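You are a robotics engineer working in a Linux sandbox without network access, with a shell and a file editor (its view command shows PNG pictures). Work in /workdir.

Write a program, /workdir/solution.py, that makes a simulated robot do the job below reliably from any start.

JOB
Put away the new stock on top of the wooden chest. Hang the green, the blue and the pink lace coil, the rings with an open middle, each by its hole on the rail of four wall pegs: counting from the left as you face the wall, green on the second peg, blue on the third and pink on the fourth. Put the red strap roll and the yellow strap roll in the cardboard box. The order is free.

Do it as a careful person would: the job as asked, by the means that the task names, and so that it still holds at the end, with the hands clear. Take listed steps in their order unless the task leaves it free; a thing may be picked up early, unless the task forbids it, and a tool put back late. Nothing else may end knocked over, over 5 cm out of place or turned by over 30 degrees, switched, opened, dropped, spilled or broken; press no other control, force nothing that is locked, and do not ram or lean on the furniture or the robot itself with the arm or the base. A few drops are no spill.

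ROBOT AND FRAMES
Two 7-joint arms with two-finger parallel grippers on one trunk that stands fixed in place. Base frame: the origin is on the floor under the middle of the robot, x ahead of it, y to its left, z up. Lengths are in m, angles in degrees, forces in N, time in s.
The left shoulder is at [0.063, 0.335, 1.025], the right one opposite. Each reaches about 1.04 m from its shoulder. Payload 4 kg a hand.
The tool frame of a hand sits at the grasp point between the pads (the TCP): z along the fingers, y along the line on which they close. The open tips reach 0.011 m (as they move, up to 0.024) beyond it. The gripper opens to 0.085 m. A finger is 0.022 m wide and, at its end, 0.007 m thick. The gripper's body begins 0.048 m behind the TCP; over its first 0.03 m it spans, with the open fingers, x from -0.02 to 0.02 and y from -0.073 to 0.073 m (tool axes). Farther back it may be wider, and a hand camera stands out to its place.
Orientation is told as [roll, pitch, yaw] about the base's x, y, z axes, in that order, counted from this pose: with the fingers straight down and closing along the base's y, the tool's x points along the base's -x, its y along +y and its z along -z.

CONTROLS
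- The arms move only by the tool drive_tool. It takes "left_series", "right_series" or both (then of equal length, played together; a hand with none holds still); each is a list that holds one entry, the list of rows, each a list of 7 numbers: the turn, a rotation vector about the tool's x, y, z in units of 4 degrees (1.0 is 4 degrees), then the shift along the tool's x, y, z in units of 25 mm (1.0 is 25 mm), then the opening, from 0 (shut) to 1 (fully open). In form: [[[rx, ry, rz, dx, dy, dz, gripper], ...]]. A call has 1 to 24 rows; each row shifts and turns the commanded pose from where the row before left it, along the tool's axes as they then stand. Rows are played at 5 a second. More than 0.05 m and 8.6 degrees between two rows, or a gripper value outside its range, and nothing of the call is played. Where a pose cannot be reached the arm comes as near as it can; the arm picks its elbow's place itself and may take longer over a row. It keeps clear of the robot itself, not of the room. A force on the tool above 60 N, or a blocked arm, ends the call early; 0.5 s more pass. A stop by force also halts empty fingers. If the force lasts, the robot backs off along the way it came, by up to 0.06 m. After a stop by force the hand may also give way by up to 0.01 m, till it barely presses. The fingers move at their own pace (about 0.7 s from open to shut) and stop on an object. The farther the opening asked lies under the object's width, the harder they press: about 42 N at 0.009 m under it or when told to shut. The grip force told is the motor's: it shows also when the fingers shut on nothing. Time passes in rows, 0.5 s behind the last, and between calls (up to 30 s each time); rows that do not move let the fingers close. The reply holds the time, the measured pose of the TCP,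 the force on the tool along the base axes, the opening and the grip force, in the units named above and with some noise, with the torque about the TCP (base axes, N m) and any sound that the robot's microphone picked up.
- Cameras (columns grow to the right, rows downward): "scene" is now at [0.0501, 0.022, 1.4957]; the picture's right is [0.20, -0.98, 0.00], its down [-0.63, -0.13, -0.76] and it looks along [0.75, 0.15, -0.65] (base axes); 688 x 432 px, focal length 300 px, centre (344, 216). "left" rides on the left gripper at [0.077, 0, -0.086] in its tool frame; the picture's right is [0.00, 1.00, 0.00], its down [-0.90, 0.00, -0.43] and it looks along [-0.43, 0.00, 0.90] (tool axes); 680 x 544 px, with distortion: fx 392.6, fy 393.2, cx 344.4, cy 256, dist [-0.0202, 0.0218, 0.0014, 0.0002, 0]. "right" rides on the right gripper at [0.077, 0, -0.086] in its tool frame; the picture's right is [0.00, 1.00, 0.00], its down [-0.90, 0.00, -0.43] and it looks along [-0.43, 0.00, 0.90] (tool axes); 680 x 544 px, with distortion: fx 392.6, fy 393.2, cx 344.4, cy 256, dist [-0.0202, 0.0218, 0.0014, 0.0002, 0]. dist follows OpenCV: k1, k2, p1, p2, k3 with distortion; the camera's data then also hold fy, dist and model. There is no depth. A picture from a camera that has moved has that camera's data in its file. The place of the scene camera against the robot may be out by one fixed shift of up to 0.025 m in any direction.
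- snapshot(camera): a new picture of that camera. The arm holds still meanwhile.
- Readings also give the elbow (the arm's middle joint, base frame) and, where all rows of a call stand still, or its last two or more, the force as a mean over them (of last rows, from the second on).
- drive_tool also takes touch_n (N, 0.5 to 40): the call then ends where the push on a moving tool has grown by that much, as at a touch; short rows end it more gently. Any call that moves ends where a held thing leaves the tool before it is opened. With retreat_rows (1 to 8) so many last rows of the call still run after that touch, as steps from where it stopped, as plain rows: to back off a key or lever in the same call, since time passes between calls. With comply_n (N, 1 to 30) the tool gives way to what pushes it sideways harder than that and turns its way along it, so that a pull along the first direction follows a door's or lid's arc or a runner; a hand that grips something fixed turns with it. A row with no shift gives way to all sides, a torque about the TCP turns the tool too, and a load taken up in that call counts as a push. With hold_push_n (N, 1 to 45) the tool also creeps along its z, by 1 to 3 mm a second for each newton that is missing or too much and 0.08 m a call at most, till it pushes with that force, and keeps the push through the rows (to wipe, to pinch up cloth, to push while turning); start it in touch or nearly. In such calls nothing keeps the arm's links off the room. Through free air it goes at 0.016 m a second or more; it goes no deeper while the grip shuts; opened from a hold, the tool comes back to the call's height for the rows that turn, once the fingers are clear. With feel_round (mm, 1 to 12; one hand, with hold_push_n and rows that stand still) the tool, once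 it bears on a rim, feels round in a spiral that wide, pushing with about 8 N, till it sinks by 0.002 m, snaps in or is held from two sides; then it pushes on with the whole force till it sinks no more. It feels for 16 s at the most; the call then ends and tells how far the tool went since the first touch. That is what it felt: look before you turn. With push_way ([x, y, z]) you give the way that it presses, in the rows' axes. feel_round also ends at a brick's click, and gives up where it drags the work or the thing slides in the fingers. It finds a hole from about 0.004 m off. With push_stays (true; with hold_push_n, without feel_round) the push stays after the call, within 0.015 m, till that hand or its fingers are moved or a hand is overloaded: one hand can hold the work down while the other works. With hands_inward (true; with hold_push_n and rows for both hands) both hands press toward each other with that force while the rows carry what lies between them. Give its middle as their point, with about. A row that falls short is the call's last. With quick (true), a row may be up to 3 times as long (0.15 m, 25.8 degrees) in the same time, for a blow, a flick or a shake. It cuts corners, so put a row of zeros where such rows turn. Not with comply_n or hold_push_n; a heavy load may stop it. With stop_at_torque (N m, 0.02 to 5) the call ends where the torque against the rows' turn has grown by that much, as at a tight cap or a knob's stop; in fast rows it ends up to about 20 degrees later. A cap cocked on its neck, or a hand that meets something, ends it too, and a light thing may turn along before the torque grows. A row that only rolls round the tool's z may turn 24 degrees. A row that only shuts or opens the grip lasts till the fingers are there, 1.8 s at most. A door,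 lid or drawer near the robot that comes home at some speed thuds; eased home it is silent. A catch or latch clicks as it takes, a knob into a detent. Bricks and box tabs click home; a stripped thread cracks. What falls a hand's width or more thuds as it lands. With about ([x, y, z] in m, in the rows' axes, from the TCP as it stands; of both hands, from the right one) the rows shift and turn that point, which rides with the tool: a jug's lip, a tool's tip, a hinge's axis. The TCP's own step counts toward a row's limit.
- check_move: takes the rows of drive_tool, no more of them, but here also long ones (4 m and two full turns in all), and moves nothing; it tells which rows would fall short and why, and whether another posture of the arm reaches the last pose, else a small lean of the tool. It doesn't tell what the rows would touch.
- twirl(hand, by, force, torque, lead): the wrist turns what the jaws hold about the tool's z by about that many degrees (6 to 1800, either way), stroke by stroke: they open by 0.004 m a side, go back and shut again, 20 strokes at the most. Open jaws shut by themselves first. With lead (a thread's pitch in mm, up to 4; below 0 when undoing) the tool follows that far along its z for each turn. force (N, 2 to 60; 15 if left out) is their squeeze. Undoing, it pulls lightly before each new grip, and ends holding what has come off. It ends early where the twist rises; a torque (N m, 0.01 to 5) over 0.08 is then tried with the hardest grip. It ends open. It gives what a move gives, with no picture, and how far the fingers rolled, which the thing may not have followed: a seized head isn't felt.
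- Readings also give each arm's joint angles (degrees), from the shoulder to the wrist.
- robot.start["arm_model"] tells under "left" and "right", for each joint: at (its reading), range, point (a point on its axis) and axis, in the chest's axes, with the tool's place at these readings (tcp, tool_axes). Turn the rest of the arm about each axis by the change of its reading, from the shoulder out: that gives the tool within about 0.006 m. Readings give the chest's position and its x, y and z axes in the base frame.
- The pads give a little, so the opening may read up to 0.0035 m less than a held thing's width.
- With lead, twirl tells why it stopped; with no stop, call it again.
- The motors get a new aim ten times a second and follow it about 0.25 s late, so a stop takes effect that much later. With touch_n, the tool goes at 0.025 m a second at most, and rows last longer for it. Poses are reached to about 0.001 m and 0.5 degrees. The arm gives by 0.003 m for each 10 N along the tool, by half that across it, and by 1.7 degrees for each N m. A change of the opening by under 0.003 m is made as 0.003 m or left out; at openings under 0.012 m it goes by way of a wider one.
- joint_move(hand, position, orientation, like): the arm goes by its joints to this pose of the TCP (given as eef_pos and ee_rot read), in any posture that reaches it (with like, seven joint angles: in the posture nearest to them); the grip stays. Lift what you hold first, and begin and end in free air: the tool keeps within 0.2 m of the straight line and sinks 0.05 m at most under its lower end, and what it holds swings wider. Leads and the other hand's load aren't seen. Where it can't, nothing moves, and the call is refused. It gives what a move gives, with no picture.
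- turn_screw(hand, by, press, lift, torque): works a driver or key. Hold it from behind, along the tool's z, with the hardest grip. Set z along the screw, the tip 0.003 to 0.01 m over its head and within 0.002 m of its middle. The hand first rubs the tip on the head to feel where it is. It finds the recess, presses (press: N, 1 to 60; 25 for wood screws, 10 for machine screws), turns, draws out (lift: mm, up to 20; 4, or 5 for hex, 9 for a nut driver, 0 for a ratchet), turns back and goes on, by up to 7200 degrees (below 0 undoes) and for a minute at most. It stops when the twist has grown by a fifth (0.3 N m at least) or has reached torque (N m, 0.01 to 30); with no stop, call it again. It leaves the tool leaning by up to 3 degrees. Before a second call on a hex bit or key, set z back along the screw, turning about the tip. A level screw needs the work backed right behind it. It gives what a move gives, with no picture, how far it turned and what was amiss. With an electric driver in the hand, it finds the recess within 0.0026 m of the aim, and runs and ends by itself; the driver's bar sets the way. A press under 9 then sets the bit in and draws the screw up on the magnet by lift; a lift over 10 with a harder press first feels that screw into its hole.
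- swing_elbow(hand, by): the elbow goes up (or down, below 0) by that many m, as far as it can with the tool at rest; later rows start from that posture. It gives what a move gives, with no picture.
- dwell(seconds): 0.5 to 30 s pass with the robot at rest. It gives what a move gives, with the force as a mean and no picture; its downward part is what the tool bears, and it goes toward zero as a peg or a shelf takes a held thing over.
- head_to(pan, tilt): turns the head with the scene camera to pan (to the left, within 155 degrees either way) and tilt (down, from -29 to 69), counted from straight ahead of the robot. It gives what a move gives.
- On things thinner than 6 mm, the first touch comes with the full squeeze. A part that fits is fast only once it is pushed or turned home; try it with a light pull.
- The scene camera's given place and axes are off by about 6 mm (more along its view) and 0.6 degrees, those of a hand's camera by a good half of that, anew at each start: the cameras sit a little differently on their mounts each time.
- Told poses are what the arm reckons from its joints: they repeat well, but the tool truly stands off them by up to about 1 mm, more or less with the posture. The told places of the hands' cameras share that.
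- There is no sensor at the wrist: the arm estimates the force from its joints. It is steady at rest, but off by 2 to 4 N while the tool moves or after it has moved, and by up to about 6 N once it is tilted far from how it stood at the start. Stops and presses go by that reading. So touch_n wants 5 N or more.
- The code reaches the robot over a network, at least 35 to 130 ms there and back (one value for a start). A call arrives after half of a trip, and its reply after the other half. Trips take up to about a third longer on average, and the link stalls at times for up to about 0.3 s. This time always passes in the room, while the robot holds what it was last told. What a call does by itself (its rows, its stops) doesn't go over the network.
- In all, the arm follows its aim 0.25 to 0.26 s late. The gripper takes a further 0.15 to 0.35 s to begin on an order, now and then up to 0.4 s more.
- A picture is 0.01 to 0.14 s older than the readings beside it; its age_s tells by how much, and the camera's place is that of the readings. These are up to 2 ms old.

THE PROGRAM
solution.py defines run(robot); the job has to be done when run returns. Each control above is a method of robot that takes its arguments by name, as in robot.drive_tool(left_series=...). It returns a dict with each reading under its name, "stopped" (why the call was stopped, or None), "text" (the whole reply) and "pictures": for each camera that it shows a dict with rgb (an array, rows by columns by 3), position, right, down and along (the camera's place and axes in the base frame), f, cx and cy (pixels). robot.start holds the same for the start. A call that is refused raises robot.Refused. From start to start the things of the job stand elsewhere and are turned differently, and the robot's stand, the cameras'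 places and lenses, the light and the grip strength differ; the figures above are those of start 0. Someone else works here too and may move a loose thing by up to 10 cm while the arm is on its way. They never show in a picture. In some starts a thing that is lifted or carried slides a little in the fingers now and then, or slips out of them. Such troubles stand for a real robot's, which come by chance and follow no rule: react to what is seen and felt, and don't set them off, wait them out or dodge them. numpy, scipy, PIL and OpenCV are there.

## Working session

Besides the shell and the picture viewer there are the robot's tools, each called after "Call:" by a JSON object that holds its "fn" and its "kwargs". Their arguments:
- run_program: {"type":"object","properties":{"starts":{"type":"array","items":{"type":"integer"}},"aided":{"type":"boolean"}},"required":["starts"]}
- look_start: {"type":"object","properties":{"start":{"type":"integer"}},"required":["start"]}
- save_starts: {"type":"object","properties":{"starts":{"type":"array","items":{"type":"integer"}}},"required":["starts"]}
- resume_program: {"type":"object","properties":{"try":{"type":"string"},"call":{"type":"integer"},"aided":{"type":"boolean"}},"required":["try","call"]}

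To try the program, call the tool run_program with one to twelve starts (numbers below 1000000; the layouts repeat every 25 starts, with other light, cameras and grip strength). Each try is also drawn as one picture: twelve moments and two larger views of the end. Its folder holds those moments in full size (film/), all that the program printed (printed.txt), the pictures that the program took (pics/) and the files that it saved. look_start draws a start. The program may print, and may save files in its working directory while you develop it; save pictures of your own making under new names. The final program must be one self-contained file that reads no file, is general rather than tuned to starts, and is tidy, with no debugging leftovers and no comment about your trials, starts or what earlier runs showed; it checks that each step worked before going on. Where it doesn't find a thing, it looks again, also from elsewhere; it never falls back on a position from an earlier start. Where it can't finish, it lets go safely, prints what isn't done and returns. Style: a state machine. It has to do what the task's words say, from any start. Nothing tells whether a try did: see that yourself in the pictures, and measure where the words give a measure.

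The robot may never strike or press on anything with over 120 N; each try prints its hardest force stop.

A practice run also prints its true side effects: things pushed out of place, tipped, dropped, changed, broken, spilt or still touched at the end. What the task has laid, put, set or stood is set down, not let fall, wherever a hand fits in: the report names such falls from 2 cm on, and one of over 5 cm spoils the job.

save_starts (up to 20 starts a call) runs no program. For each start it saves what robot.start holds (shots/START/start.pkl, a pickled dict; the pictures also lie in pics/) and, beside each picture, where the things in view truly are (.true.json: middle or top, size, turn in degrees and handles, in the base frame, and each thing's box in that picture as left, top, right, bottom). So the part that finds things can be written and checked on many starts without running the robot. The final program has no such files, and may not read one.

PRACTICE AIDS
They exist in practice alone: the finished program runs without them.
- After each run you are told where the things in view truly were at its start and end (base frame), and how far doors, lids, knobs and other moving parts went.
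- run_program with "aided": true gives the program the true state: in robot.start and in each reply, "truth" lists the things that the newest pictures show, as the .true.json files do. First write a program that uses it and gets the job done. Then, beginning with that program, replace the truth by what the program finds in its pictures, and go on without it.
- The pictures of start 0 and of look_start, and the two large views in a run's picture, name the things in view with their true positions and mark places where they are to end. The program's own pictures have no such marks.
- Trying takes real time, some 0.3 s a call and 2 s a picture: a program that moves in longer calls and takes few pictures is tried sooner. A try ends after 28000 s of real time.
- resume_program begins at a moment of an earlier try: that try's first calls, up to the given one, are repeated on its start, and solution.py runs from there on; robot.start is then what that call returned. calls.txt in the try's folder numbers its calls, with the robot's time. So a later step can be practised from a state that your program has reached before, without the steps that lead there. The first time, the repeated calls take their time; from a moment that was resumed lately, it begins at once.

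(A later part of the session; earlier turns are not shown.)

```bash
cd /workdir && cat dev/p2_room.py
```

```text
# ------------------------------------------------------------------ the room


@dataclass
class Solid:
    """An obstacle: a block, or a cylinder about its z axis."""

    centre: np.ndarray
    axes: np.ndarray
    half: np.ndarray
    round: bool = False

    def distance(self, points):
        local = np.abs((points - self.centre) @ self.axes)
        if self.round:
            local[..., 0], local[..., 1] = np.hypot(local[..., 0], local[..., 1]), 0
        beyond = local - self.half
        return np.linalg.norm(np.maximum(beyond, 0), axis=-1) + np.minimum(beyond.max(axis=-1), 0)


def solids_of(thing):
    if thing.name != "box":
        return [Solid(thing.centre, thing.axes, thing.half, round=True)]
    walls = []
    for way, sign in itertools.product(np.eye(3)[:2], (1, -1)):
        middle = sign * way * (thing.half - CARDBOARD / 2)
        half = np.where(way, CARDBOARD / 2, thing.half)
        walls.append(Solid(thing.centre + thing.axes @ middle, thing.axes, half))
    return walls


class Room:
    """What is known of the chest, the wall, the pegs and the loose things."""

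    def __init__(self, rail, top):
        self.rail = rail  # its middle, on the wall
        self.top = top  # the height of the chest's top
        self.axes = np.eye(3)  # into the wall, to the left, up
        self.pegs = []  # their tips, from left to right
        self.things = {}

    @property
    def origin(self):
        """Where the chest's top meets the wall, under the rail's middle."""
        return np.append(self.rail[:2], self.top)

    @property
    def heading(self):
        return bearing(self.axes[:, 0])

    @property
    def peg_axes(self):
        """Axes whose z runs along a peg toward the wall and whose x points upward."""
        return hand_axes(self.heading, 90 - PEG_RISE)

    def local(self, points):
        return (points - self.origin) @ self.axes

    def point(self, local):
        return self.origin + np.asarray(local) @ self.axes.T

    def set_pegs(self, tips):
        self.pegs = tips
        self.axes = turn("z", bearing(tips[0] - tips[-1]) - 90)
        self.rail = np.mean(tips, axis=0) + PEG_REACH * self.axes[:, 0] - 0.005 * UP

    def set_top(self, height):
        for thing in self.things.values():
            thing.centre[2] += height - self.top
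        self.top = height

    def over_chest(self, point, margin):
        ahead, left, _ = self.local(point)
        return -CHEST_DEPTH - margin < ahead < margin and abs(left) < CHEST_WIDTH / 2 + margin

    def over_box(self, point):
        box = self.things.get("box")
        return bool(box and (np.abs(box.local(point)) < box.half)[:2].all())

    def floor_under(self, point):
        return self.top + CARDBOARD * self.over_box(point)

    def is_hung(self, name):
        return name in self.things and self.things[name].centre[2] > self.top + 0.15

    def is_done(self, name):
        if name in PEG_OF or name not in self.things:
            return self.is_hung(name)
        centre = self.things[name].centre
        return self.over_box(centre) and centre[2] < self.top + 2 * SHAPES["box"][2] - 0.005

    def solids(self, but=None):
        solids = [s for name, thing in self.things.items() if name != but for s in solids_of(thing)]
        for tip in self.pegs:
            half = np.array([PEG_RADIUS, PEG_RADIUS, PEG_REACH / 2])
            solids.append(Solid(tip + self.peg_axes[:, 2] * half[2], self.peg_axes, half, round=True))
        return solids + [Solid(self.rail, self.axes, np.array([0.022, CHEST_WIDTH / 2, 0.04]))]

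    def clearance(self, balls, solids):
        """The least room around the balls of each pose; the top counts as a little lower."""
        centres, radii = balls[..., :3], balls[..., 3]
        ahead, left, height = np.moveaxis(self.local(centres), -1, 0)
        bounds = [-ahead, CHEST_WIDTH / 2 + ELBOW_ROOM - np.abs(left), height + 0.012]
        least = np.min(bounds + [solid.distance(centres) for solid in solids], axis=0)
        return (least - radii).min(axis=-1)

    def pose_of(self, name, blob):
        """Where a thing would be that shows as this blob: hung, flat or propped up."""
        if name in PEG_OF and len(self.pegs):
            middle = self.pegs[PEG_OF[name]] + self.peg_axes @ [-HOLE_RADIUS, 0, THREADED]
            if np.linalg.norm(np.cross(middle - blob.origin, blob.ray)) < 0.045:
                hung = Thing(name, middle, self.peg_axes @ turn("x", 180))
                return hung.fitted(blob, (0.01, 0.01, 0.02), (15, 15, 40), self.peg_axes)
        spot = on_plane(blob.origin, blob.ray, self.origin + 0.02 * UP)
        if blob.ray[2] > 0 or not self.over_chest(spot, margin=0.04):
            return None
        if name == "box":
            return lying(name, blob, self.top, self.things.get(name))
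        flat = lying(name, blob, self.floor_under(spot))
        if flat.misfit < MISFIT / 2 or blob.whole < 0.6:
            return flat
        other = propped(name, blob, self.floor_under(spot))
        return other if other.misfit < 0.55 * flat.misfit else flat

    def observe(self, view, but=None):
        """Bring the things' poses up to date from a view; returns the names of those it shows."""
        seen = {}
        for name in (name for name in SHAPES if name != but):
            box = seen.get("box", self.things.get("box"))
            blobs = view.blobs(name, box.balls() if box else NO_BALLS)
            poses = [self.pose_of(name, blob) for blob in blobs if blob.whole > 0.3]
            poses = [pose for pose in poses if pose and pose.is_plausible]
            if not poses:
                continue
            seen[name] = new = min(poses, key=lambda pose: pose.misfit * pose.doubt)
            old = self.things.get(name)
            if not old or new.doubt < 1.5 * old.doubt or new.offset(old) > 1.5 * new.doubt:
                self.things[name] = new
        return set(seen)


# ------------------------------------------------------------------ the arms


class Link:
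    """The robot's controls, and its newest readings."""

    def __init__(self, robot):
        self.robot = robot
        self.reading = dict(robot.start)

    def call(self, control, **arguments):
        """Use a control; returns whether it ended at the touch that was asked for."""
        try:
            reply = getattr(self.robot, control)(**arguments)
        except self.robot.Refused as refusal:
            raise Setback(f"{control} was refused: {refusal}") from refusal
        self.reading.update(reply)
        stopped = reply.get("stopped")
        if stopped and "as was asked" not in stopped:
            raise Setback(stopped)
        return bool(stopped)

    def picture(self, camera):
        self.call("snapshot", camera=camera)
        return self.reading["pictures"][camera]


class Arm:
    """One arm, with what its hand holds, as a thing in the tool frame."""

    def __init__(self, link, side):
        self.link, self.side, self.sign = link, side, SIDES[side]
        self.opening = MAX_GAP
        self.held = None

    def read(self, name):
        return np.array(self.link.reading[f"{self.side}_{name}"], float)

    @property
    def gap(self):
        return float(self.read("finger_gap"))

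    @property
    def joints(self):
        return self.read("joint angles")

    @property
    def pose(self):
        rotation = Rotation.from_euler("xyz", self.read("ee_rot"), degrees=True)
        return self.read("eef_pos"), rotation.as_matrix() @ AXES_AT_ZERO

    @property
    def park_pose(self):
        return PARK * [1, self.sign, 1], hand_axes(0, 10)

    @property
    def is_twisted(self):
        """Whether the arm has left the kind of posture that the plans count on."""
        return not np.abs(self.joints - joints_for(self.side, *self.pose)).max() < 60

    def balls(self):
        return arm_balls(*self.pose, self.read("elbow"), self.gap)

    def solid(self):
        """The hand and wrist as an obstacle to the other arm."""
        position, axes = self.pose
        return Solid(position - 0.17 * axes[:, 2], axes, np.array([0.1, 0.1, 0.2]), round=True)

    def is_at(self, position, axes, within=0.008, degrees=4):
        here, now = self.pose
        return np.linalg.norm(here - position) < within and angle_between(now, axes) < degrees

    def check_arrival(self, position, axes):
        if not self.is_at(position, axes):
            raise Setback(f"the {self.side} arm fell short")

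    def play(self, rows, touch=None):
        arguments = {"touch_n": touch} if touch else {}
        arguments[f"{self.side}_series"] = [np.insert(rows, 6, self.opening / MAX_GAP, 1).tolist()]
        return self.link.call("drive_tool", **arguments)

    def grip(self, opening):
        self.opening = opening
        self.play(np.zeros((3, 6)))

    def follow(self, positions, axes, touch=None):
        """Take the tool through these poses; returns whether a touch of that force ended it."""
        here, now = self.pose
        before = np.insert(axes[:-1], 0, now, axis=0)
        shifts = np.einsum("ni,nij->nj", np.diff(positions, axis=0, prepend=[here]), before)
        rows = np.column_stack([turn_between(before, axes) / ROW_TURN, shifts / ROW_SHIFT])
        for first in range(0, len(rows), MAX_ROWS):
            if self.play(rows[first : first + MAX_ROWS], touch):
                return True
        self.check_arrival(positions[-1], axes[-1])
        return False

    def slide(self, position, axes=None, step=0.02, touch=None):
        """Go straight to a pose; returns whether a touch of that force ended the move."""
        here, now = self.pose
        rotation = turn_between(now, now if axes is None else axes)
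        count = int(max(np.linalg.norm(position - here) / step, np.linalg.norm(rotation) / 6)) + 1
        shares = np.linspace(0, 1, count + 1)[1:, None]
        turns = Rotation.from_rotvec(shares * rotation, degrees=True).as_matrix()
        return self.follow(here + shares * (position - here), now @ turns, touch)

    def swing(self, posture):
        """Go to a posture with the tool on a straight line, and keep the elbow up."""
        positions, axes, _ = pose_for(self.side, straight_path(self.side, self.joints, posture, 21))
        step = np.linalg.norm(np.diff(positions, axis=0), axis=1).max()
        count = int(20 * max(step / 0.035, angle_between(axes[:-1], axes[1:]).max() / 7)) + 2
        path = straight_path(self.side, self.joints, posture, count)
        positions, axes, elbows = pose_for(self.side, path[1:])
        self.follow(positions, axes)
        if np.linalg.norm(self.read("elbow") - elbows[-1]) > 0.06:
            self.link.call("swing_elbow", hand=self.side, by=0.2)

    def untwist(self):
        """Take the usual posture for parking, by the joints."""
        position, axes = self.park_pose
        self.link.call(
            "joint_move",
            hand=self.side,
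            position=position.tolist(),
            orientation=Rotation.from_matrix(axes @ AXES_AT_ZERO).as_euler("xyz", True).tolist(),
            like=joints_for(self.side, position, axes).tolist(),
        )


# ------------------------------------------------------------------ planning


@dataclass
class Plan:
    """A tool pose at which to take or leave a thing."""

    cost: float = np.inf
    position: np.ndarray = None
    axes: np.ndarray = None
    arm: Arm = None
    opening: float = MAX_GAP  # of the fingers on the way in and out
    width: float = 0.0  # of what they close on
    direct: bool = True  # whether the thing can go to its goal in this grasp

    @property
    def is_possible(self):
        return np.isfinite(self.cost)

    @property
    def hover(self):
        return self.position + HOVER * UP, self.axes


def cheapest(costs, positions, axes):
    best = np.argmin(costs)
    return Plan(costs[best], positions[best], axes[best])


class Planner:
    """Chooses grasps, places and routes that the arms can reach and that are clear of the room."""

    def __init__(self, room, arms):
        self.room, self.arms = room, arms

    def obstacles(self, arm, but):
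        return self.room.solids(but) + [other.solid() for other in self.arms if other is not arm]

    def costs(self, arm, positions, axes, ways, gap, but, held=None):
        """How awkward it is to take each pose at each of the offsets; infinite if it can't be."""
        costs = np.zeros(len(positions))
        solids = self.obstacles(arm, but)
        least = np.full(len(positions), ROOMY)
        for offset in ways:
            live = np.flatnonzero(least > TIGHT)
            joints = joints_for(arm.side, positions[live] + offset, axes[live])
            reached = ~np.isnan(joints[:, 0])
            least[live[~reached]] = 0
            live, joints = live[reached], joints[reached]
            balls = arm_balls(*pose_for(arm.side, joints), gap, held)
            least[live] = np.minimum(least[live], self.room.clearance(balls, solids))
            strain = np.maximum(28 - joints[:, 3], 0) / 7 + (joints[:, 4] / 70) ** 2
            costs[live] = np.maximum(costs[live], strain + (joints[:, 6] / 150) ** 2)
        return np.where(least > TIGHT, costs + 8 * (1 - least / ROOMY) ** 2, np.inf)

    def grasp(self, thing):
        """The best way to take a thing from above, or None."""
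        plans = [self.grasp_across(arm, thing) for arm in self.arms]
        if thing.name in PEG_OF and min(plan.cost for plan in plans) > 2 * RELAY_COST:
            plans += [self.grasp_by_wall(arm, thing, side) for arm in self.arms for side in (1, -1)]
        best = min(plans, key=lambda plan: plan.cost)
        return best if best.is_possible else None

    def holds(self, arm, thing, aside, width, opening, tilts):
        """Costs, poses and tilts of grasps along a level line through a thing's centre.

        The pads reach as far down as the floor allows, to get past a coil's ridge.
        The more they tilt, the nearer to their lower corners they pinch.
        """
        headings, tilts = grid(range(-180, 180, 5), tilts).T
        axes, slant = hand_axes(headings, tilts), np.radians(tilts)
        pinch = thing.centre + aside * axes[..., 1]
        pinch[:, 2] = max(thing.centre[2] - 0.008, self.room.floor_under(thing.centre) + RIDGE)
        from_side = FINGER_HALF_WIDTH - 0.007 * np.minimum(tilts / 25, 1)
        from_tip = (RIDGE - from_side * np.sin(slant)) / np.cos(slant)
        in_tool = np.column_stack([from_side - FINGER_HALF_WIDTH, 0 * tilts, tip_reach(width) - from_tip])
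        positions = pinch - np.einsum("nij,nj->ni", axes, in_tool)

        excess = thing.extent(axes[..., 1]) + thing.extent(-axes[..., 1]) - 2 * thing.half[1]
        fits = (np.abs(axes[..., 1] @ thing.axes[:, 2]) < 0.25) & (width + excess < MAX_GAP - 0.005)
        costs = np.full(len(axes), np.inf)
        costs[fits] = self.costs(arm, positions[fits], axes[fits], DESCENT, opening, thing.name)
        costs += excess / 0.002 + tilts / (6 if thing.name in PEG_OF else 25)
        costs += np.linalg.norm(axes - arm.pose[1], axis=(1, 2)) / 3
        return costs + 3 * np.linalg.norm(thing.centre - arm.pose[0]), positions, axes, tilts

    def grasp_across(self, arm, thing):
        """The best grasp of a thing's outline, counting what it then takes to put it away."""
        width = 2 * thing.half[1]
        costs, positions, axes, tilts = self.holds(arm, thing, 0, width, MAX_GAP, TILTS)
        best = Plan()
        for tilt in TILTS:
            plan = cheapest(np.where(tilts == tilt, costs, np.inf), positions, axes)
            if plan.cost < best.cost:
                held = thing.in_tool(plan.position, plan.axes)
                onward = self.goal(arm, held).cost if thing.lean < 20 else np.inf
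                plan.cost += min(onward, RELAY_COST)
                if plan.cost < best.cost:
                    best = replace(plan, arm=arm, width=width, direct=onward < RELAY_COST)
        return best

    def grasp_by_wall(self, arm, coil, side):
        """The best grasp with one finger in a coil's hole, for a coil that is hemmed in."""
        width = coil.half[1] - HOLE_RADIUS
        aside, opening = side * (HOLE_RADIUS + width / 2), width + 0.018
        plan = cheapest(*self.holds(arm, coil, aside, width, opening, TILTS[:2])[:3])
        plan.cost += 2 * RELAY_COST
        return replace(plan, arm=arm, opening=opening, width=width, direct=False)

    def goal(self, arm, held):
        return self.hanging(arm, held) if held.name in PEG_OF else self.boxing(arm, held)

    def hanging(self, arm, held):
        """The pose in which the held coil is threaded on its peg."""
        peg_axes = self.room.peg_axes
        middle = self.room.pegs[PEG_OF[held.name]] + THREADED * peg_axes[:, 2]
        turns, nods = grid((0, -8, 8), (0, -8, 8)).T
        axes = hand_axes(self.room.heading + turns, 90 - PEG_RISE + level_tilt(held) + nods)
        positions = middle - axes @ held.centre
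        ways = np.outer((0, 0.5, 1), -STAND_OFF * peg_axes[:, 2])
        costs = self.costs(arm, positions, axes, ways, MAX_GAP, held.name)
        return cheapest(costs + (np.abs(turns) + np.abs(nods)) / 6, positions, axes)

    def settings(self, arm, held, floors, headings, opening):
        """Costs and poses, by spot and heading, for setting the held thing down on these points."""
        axes = hand_axes(headings, np.clip(level_tilt(held), TILTS[0], TILTS[-1]))
        rest = held.extent(-UP @ axes[0]) * UP
        positions = (floors[:, None] + rest - axes @ held.centre).reshape(-1, 3)
        axes = np.tile(axes, (len(floors), 1, 1))
        costs = self.costs(arm, positions, axes, DESCENT, opening, held.name, held)
        costs += np.linalg.norm(axes - arm.pose[1], axis=(1, 2)) / 6
        return costs.reshape(len(floors), -1), positions, axes

    def boxing(self, arm, held):
        """The pose that sets the held roll down in the box and leaves room for the other one."""
        box = self.room.things.get("box")
        if not box:
            return Plan()
        spots = grid(np.linspace(-0.06, 0.06, 13), (-0.025, -0.012, 0, 0.012, 0.025), [0])
        floors = box.centre + spots @ box.axes.T + (CARDBOARD - box.half[2]) * UP
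        headings = bearing(box.axes[:, 0]) + np.arange(0, 360, 15)
        costs, positions, axes = self.settings(arm, held, floors, headings, MAX_GAP)
        boxed = [self.room.things[n] for n in ROLLS if n != held.name and self.room.is_done(n)]
        if not boxed:
            apart = np.linalg.norm(spots[:, None] - spots, axis=2) > 2 * held.half[0] + ROOMY
            second = np.where(apart, costs.min(axis=1), np.inf).min(axis=1)
            costs = (costs + np.minimum(second, 8)[:, None]) / 2
        plan = cheapest(costs.ravel(), positions, axes)
        if boxed and boxed[0].lean < 20 and not plan.is_possible:
            on_top = boxed[0].centre + (boxed[0].half[2] + ROOMY) * UP
            costs, positions, axes = self.settings(arm, held, on_top[None], headings, MAX_GAP)
            plan = cheapest(costs.ravel() + 2 + level_tilt(held) / 5, positions - ROOMY * UP, axes)
        return plan

    def free_spots(self):
        """Points on the top, and how far each is from the best place for either hand to work."""
        local = grid(np.arange(-0.38, -0.19, 0.03), np.arange(-0.3, 0.31, 0.03), [0])
        spots = self.room.point(local)
        costs = 12 * np.hypot(local[:, 0] + 0.33, spots[:, 1] / 2)
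        for solid in self.room.solids():
            costs += np.maximum(0.1 - solid.distance(spots + 0.01 * UP), 0) * 80
        costs += [np.inf if self.room.over_box(spot) else 0 for spot in spots]
        order = np.argsort(costs)[:40]
        return spots[order], costs[order]

    def relay(self, arm, held, opening):
        """The pose that sets the held thing down on a free spot."""
        spots, spot_costs = self.free_spots()
        headings = np.arange(-180, 180, 15)
        costs, positions, axes = self.settings(arm, held, spots, headings, opening)
        askew = np.abs((axes @ held.axes[:, 0]) @ self.room.axes[:, 1]) * (held.name in PEG_OF)
        return cheapest((costs + spot_costs[:, None]).ravel() + askew, positions, axes)

    def route(self, arm, position, axes):
        """Postures that lead to a pose, by way of points farther back or up where needed."""
        goal = joints_for(arm.side, position, axes)
        if np.isnan(goal).any():
            raise Setback(f"the {arm.side} arm can't reach there")
        solids = self.obstacles(arm, arm.held and arm.held.name)

        def clearance(path):
            balls = arm_balls(*pose_for(arm.side, path), arm.gap, arm.held)
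            return self.room.clearance(balls, solids).min()

        def detours(position, axes):
            postures = joints_for(arm.side, position + DETOURS, np.array([axes] * len(DETOURS)))
            return [[]] + [[posture] for posture in postures if not np.isnan(posture).any()]

        wanted = min(2 * ROOMY, clearance(np.array([arm.joints, goal])) - 0.004)
        routes = [a + b + [goal] for a in detours(*arm.pose) for b in detours(position, axes)]
        best, best_room = None, -np.inf
        for route in sorted(routes, key=len):
            legs = itertools.pairwise([arm.joints, *route])
            path = np.concatenate([straight_path(arm.side, *leg, 25) for leg in legs])
            room = clearance(path) if within_limits(path).all() else min(clearance(path), 0)
            if room > best_room + 0.002:
                best, best_room = route, room
            if best_room > wanted:
                break
        if best_room < min(0, wanted):
            raise Setback(f"there is no clear way for the {arm.side} arm")
        return best


def level_tilt(held):
    """The tilt of the hand at which the thing that it holds lies level."""
    axis = held.axes[:, 2] * np.sign(held.axes[2, 2])
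    return np.degrees(np.arctan2(-axis[0], axis[2]))
```

```bash
cd /workdir && cat dev/p3_job.py
```

```text
# ------------------------------------------------------------------- the job


class State(Enum):
    FIND_CHEST = auto()
    FIND_PEGS = auto()
    FEEL_TOP = auto()
    SURVEY = auto()
    CHOOSE = auto()
    SEARCH = auto()
    AIM = auto()
    GRASP = auto()
    HANG = auto()
    BOX = auto()
    RELAY = auto()
    RECOVER = auto()
    FINISH = auto()


class Job:
    """The state machine: each state is the method of its name, and returns the next state."""

    def __init__(self, robot):
        self.link = Link(robot)
        self.arms = [Arm(self.link, side) for side in SIDES]
        self.arm = self.arms[0]  # the one at work
        self.shift = {}  # by camera: the error in its told place
        self.wood = {}  # by camera: the wood's tint
        self.room = self.planner = None
        self.stage = State.FIND_CHEST  # where to go on after a setback
        self.tries = Counter()  # by thing and by stage
        self.seen = set()  # the things that have been seen since the last one was handled
        self.lookouts = []  # the places from which to look for the others
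        self.target = self.plan = None  # the thing in work, and its grasp

    def run(self):
        state, setbacks = self.stage, 0
        while state:
            try:
                state = getattr(self, state.name.lower())()
            except Setback as setback:
                print(f"{state.name}: {setback}")
                setbacks += 1
                state = State.RECOVER if setbacks < MAX_SETBACKS else State.FINISH

    def attempt(self, options):
        """Count a try at the present stage, and take the next of these options for it."""
        self.tries[self.stage] += 1
        return options[(self.tries[self.stage] - 1) % len(options)]

    # ---- moving and looking

    def travel(self, arm, position, axes):
        if arm is not self.arm:
            self.park(self.arm)
            self.arm = arm
        if arm.is_at(position, axes, within=0.03, degrees=12):
            arm.slide(position, axes)
        elif self.planner:
            for posture in self.planner.route(arm, position, axes):
                arm.swing(posture)
        else:
            arm.swing(joints_for(arm.side, position, axes))

    def park(self, arm):
        if not arm.is_at(*arm.park_pose, within=0.02):
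            try:
                self.travel(arm, *arm.park_pose)
            except Setback:
                if np.linalg.norm(arm.pose[0] - arm.park_pose[0]) > 0.1:
                    raise
        if arm.is_twisted or not arm.is_at(*arm.park_pose, within=0.02):
            arm.untwist()

    def view(self, camera):
        picture = self.link.picture(camera)
        if camera not in self.wood:
            self.wood[camera] = wood_tint(picture["rgb"])
            self.shift[camera] = finger_shift(picture) if camera in SIDES else np.zeros(3)
        arms = np.concatenate([arm.balls() for arm in self.arms])
        return View(picture, self.shift[camera], self.wood[camera], arms)

    def view_from(self, arm, lens, heading, tilt):
        axes = hand_axes(heading, tilt)
        self.travel(arm, lens - axes @ CAMERA_IN_TOOL, axes)
        return self.view(arm.side)

    def between_fingers(self, thing, view):
        """How a thing that is expected at this pose in the tool frame really lies there."""
        position, axes = self.arm.pose
        expected = thing.in_base(position, axes)
        blobs = view.blobs(thing.name)
        fits = [expected.fitted(blob, (0.008, 0.002, 0.002), (3, 8, 20), axes) for blob in blobs]
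        if not fits or not best_fit(fits).is_plausible:
            raise Setback(f"the {thing.name} one is not between the fingers as it should be")
        return best_fit(fits).in_tool(position, axes)

    def check_hold(self, view):
        """Measure the held thing anew; returns whether it sits as it did before."""
        arm = self.arm
        before, arm.held = arm.held, self.between_fingers(arm.held, view)
        return np.linalg.norm(arm.held.centre - before.centre) < 0.004

    # ---- measuring the room

    def find_chest(self):
        """Find the top's height from the things on it, with both hands' cameras, then the wall."""
        ahead, aside, height, tilt = self.attempt(OVERVIEWS)
        views = [
            self.view_from(arm, np.array([ahead, aside * arm.sign, height]), -15 * arm.sign, tilt)
            for arm in self.arms
        ]
        top = top_height(views)
        self.park(self.arm)
        self.link.call("head_to", pan=0, tilt=35)
        head = self.view("scene")
        room = Room(head.rail_middle(top), top)
        for view in views:
            room.observe(view)
        lens = head.true_origin(room.things.values())
        self.shift["scene"] += (lens - head.origin) @ head.axes
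        head.origin = lens
        room.rail = head.rail_middle(top)
        self.room, self.planner = room, Planner(room, self.arms)
        self.stage = State.FIND_PEGS
        return self.stage

    def find_pegs(self):
        """Triangulate the pegs' tips from views down on the rail."""
        room, (back, up) = self.room, self.attempt(PEG_VIEWS)
        sights = []
        for arm, aside in itertools.product(self.arms, (0.17, 0.05)):
            lens = room.rail + [-back, aside * arm.sign, up]
            view = self.view_from(arm, lens, -12 * arm.sign, 68)
            sights += [(view.origin, ray) for ray in view.peg_rays(room.origin)]
        tip_plane = room.point([-PEG_REACH, 0, 0]), room.axes[:, 0]
        sights.sort(key=lambda sight: -on_plane(*sight, *tip_plane)[1])
        across = [on_plane(*sight, *tip_plane)[1] for sight in sights]
        groups = np.split(np.array(sights), np.flatnonzero(np.diff(across) < -0.04) + 1)
        tips = [crossing(group[:, 0], group[:, 1], 0.004) for group in groups if len(group) > 2]
        tips = np.array([tip for tip in tips if tip is not None])
        if len(tips) != PEG_COUNT or np.ptp(np.diff(tips, axis=0), axis=0).max() > 0.012:
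            raise Setback("the pegs are not clearly seen")
        room.set_pegs(tips)
        self.stage = State.FEEL_TOP
        return self.stage

    def feel_top(self):
        """Touch a free spot of the top with shut fingers, for its exact height."""
        room, arm = self.room, self.attempt(self.arms[::-1])
        spots, costs = self.planner.free_spots()
        axes = np.array([hand_axes(room.heading, 0)] * len(spots))
        positions = spots + tip_reach(0) * UP
        costs += self.planner.costs(arm, positions, axes, DESCENT, MAX_GAP, None)
        plan = cheapest(costs, positions, axes)
        self.travel(arm, *plan.hover)
        room.observe(self.view(arm.side))
        if not self.planner.costs(arm, plan.position[None], axes[:1], DESCENT, 0, None) < np.inf:
            raise Setback("the spot is no longer free")
        arm.grip(0)
        touched = self.lower(plan.position, 0.012, 0.015)
        height = arm.pose[0][2] - tip_reach(0)
        arm.slide(*plan.hover)
        arm.grip(MAX_GAP)
        if not touched or abs(height - room.top) > 0.009:
            raise Setback("the top was not felt where it was seen")
        room.set_top(height)
        self.stage = State.SURVEY
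        return self.stage

    # ---- finding the next thing

    def survey(self):
        """With the arms out of the way, see from the head what lies where."""
        for arm in self.arms:
            self.park(arm)
        self.seen = self.room.observe(self.view("scene"))
        self.lookouts = list(itertools.product(SEARCH_VIEWS, self.arms))
        return State.CHOOSE

    def choose(self):
        """Pick a thing that is seen and not put away, or else look for those that are not seen."""
        open_work = [name for name in STOCK if self.tries[name] < MAX_TRIES]
        for name in sorted(open_work, key=lambda name: self.tries[name] // 3):
            needed = {name} if name in PEG_OF else {name, "box"}
            if needed <= self.seen and not self.room.is_done(name):
                self.tries[name] += 1
                self.target = name
                return State.AIM
        if self.lookouts and not {"box", *open_work} <= self.seen:
            return State.SEARCH
        return State.FINISH

    def search(self):
        """Look from a hand for what the head doesn't see."""
        room, ((back, aside, height, tilt), arm) = self.room, self.lookouts.pop(0)
        lens = room.point([-back, aside * arm.sign, height])
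        self.seen |= room.observe(self.view_from(arm, lens, room.heading - 12 * arm.sign, tilt))
        return State.CHOOSE

    # ---- taking a thing

    def aim(self):
        """Hover over the target until a second picture bears out the grasp planned from one."""
        name, room = self.target, self.room
        for look in range(8):
            planned = room.things[name]
            self.plan = plan = self.planner.grasp(planned)
            if not plan:
                raise Setback(f"there is no way to grasp the {name} one")
            self.travel(plan.arm, *plan.hover)
            if name not in room.observe(self.view(plan.arm.side)):
                raise Setback(f"the {name} one is not under the hand")
            if look and room.things[name].offset(planned) < 0.0025:
                return State.GRASP
        raise Setback(f"the {name} one doesn't lie still")

    def grasp(self):
        """Go down round the target, close on it and lift it."""
        arm, plan, name = self.arm, self.plan, self.target
        if plan.opening != arm.opening:
            arm.grip(plan.opening)
        if arm.slide(plan.position, plan.axes, step=0.005, touch=GUARD):
            raise Setback("the fingers met something on the way down")
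        expected = self.room.things[name].in_tool(*arm.pose)
        thing = self.between_fingers(expected, self.view(arm.side))
        if np.linalg.norm(thing.centre - expected.centre) > 0.007:
            raise Setback(f"the {name} one has moved")
        arm.grip(0)
        if abs(arm.gap - plan.width) > 0.008:
            raise Setback(f"the fingers closed to {arm.gap:.3f} m on the {name} one")
        if plan.opening == MAX_GAP:
            thing.centre[1] = 0  # the pads have centred it
        arm.held = thing
        del self.room.things[name]
        arm.slide(*plan.hover)
        if not plan.direct:
            return State.RELAY
        return State.HANG if name in PEG_OF else State.BOX

    # ---- putting it away

    def hang(self):
        """Thread the held coil on its peg, lower it till the peg bears it, and let go."""
        arm = self.arm
        back = -STAND_OFF * self.room.peg_axes[:, 2]
        for _ in range(4):
            plan = self.planner.hanging(arm, arm.held)
            if not plan.is_possible:
                return State.RELAY
            if arm.is_at(plan.position + back, plan.axes, within=0.003, degrees=10):
                break
            self.travel(arm, plan.position + back, plan.axes)
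            self.check_hold(self.view(arm.side))
        else:
            raise Setback("the coil doesn't sit still in the hand")
        if arm.slide(arm.pose[0] - back, step=0.005, touch=GENTLE):
            raise Setback("the coil met the peg's tip")
        if not self.check_hold(self.view(arm.side)):
            raise Setback("the coil shifted at the peg")
        if not arm.slide(arm.pose[0] - (HOLE_RADIUS + 0.007) * UP, step=0.001, touch=GENTLE):
            raise Setback("the peg does not bear the coil")
        self.release()
        arm.slide(arm.pose[0] + back)
        return State.SURVEY

    def box(self):
        """Carry the held roll over the box, wherever that stands by then, and set it down."""
        arm, room = self.arm, self.room
        for _ in range(5):
            planned = dict(room.things)
            plan = self.planner.boxing(arm, arm.held)
            if not plan.is_possible:
                return State.RELAY
            self.travel(arm, *plan.hover)
            view = self.view(arm.side)
            steady = self.check_hold(view)
            seen = room.observe(view, but=self.target)
            if "box" not in seen and "box" not in room.observe(self.view("scene"), but=self.target):
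                raise Setback("the box is not under the hand")
            shifts = [room.things[n].offset(planned[n]) for n in {"box", *ROLLS} & planned.keys()]
            if steady and max(shifts) < 0.005:
                self.set_down(plan)
                return State.SURVEY
        raise Setback("the box doesn't stand still")

    def relay(self):
        """Set the held thing down on a free spot, to be taken anew."""
        arm = self.arm
        for _ in range(3):
            plan = self.planner.relay(arm, arm.held, self.plan.opening)
            if not plan.is_possible:
                raise Setback("there is no free spot")
            if arm.is_at(*plan.hover):
                break
            self.travel(arm, *plan.hover)
            self.room.observe(self.view(arm.side), but=self.target)
        self.set_down(plan)
        return State.SURVEY

    def lower(self, position, above, below):
        """Go down till something is touched, slowly from just above a position to just below it."""
        if self.arm.slide(position + above * UP, step=0.005, touch=GUARD):
            return True
        return self.arm.slide(position - below * UP, step=0.001, touch=GENTLE)

    def set_down(self, plan):
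        if not self.lower(plan.position, 0.008, 0.015):
            raise Setback("nothing bears the thing")
        if self.arm.pose[0][2] > plan.position[2] + 0.016:
            raise Setback("something is in the way")
        self.release()
        self.arm.slide(*plan.hover)

    def release(self):
        arm = self.arm
        held, arm.held = arm.held, None
        arm.grip(self.plan.opening)
        self.room.things[held.name] = replace(held.in_base(*arm.pose), doubt=0.004)
        if arm.gap < self.plan.opening - 0.004:
            raise Setback("the fingers did not open")

    # ---- when a step fails

    def back_off(self):
        """Move the hand clear: up from the top, or back from the pegs."""
        arm, room = self.arm, self.room
        position, axes = arm.pose
        ahead, _, height = room.local(position)
        if height < HOVER:
            arm.slide(position + (HOVER + 0.02 - height) * UP)
        elif axes[2, 2] > -0.5 and ahead > -PEG_REACH - 0.05:
            arm.slide(position - (ahead + PEG_REACH + 0.06) * room.peg_axes[:, 2])

    def recover(self):
        """Get to a safe state, with empty and open hands, and take up the work again."""
        arm = self.arm
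        if arm.held:
            arm.grip(0)
            if arm.gap < self.plan.width / 2:
                arm.held = None
        if not arm.held:
            arm.grip(max(arm.opening, min(arm.gap + 0.012, MAX_GAP)))
        if self.room:
            self.back_off()
        if arm.is_twisted:
            self.park(arm)
        if arm.held:
            return State.RELAY
        arm.grip(MAX_GAP)
        return self.stage if self.tries[self.stage] < MAX_TRIES else State.FINISH

    def finish(self):
        """Set down what is still held, take the hands clear and tell what is not done."""
        arm, room = self.arm, self.room
        with suppress(Setback):
            if arm.held:
                self.back_off()
                self.relay()
        with suppress(Setback):
            if arm.held and self.lower(arm.pose[0] - room.local(arm.pose[0])[2] * UP, 0.05, 0):
                self.release()
                self.back_off()
        with suppress(Setback):
            self.park(arm)
        for name in STOCK:
            if not (room and room.is_done(name) and (name in self.seen or name in ROLLS)):
                print(f"Not done: the {name} {'lace coil' if name in PEG_OF else 'strap roll'}")


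def run(robot):
    Job(robot).run()
```

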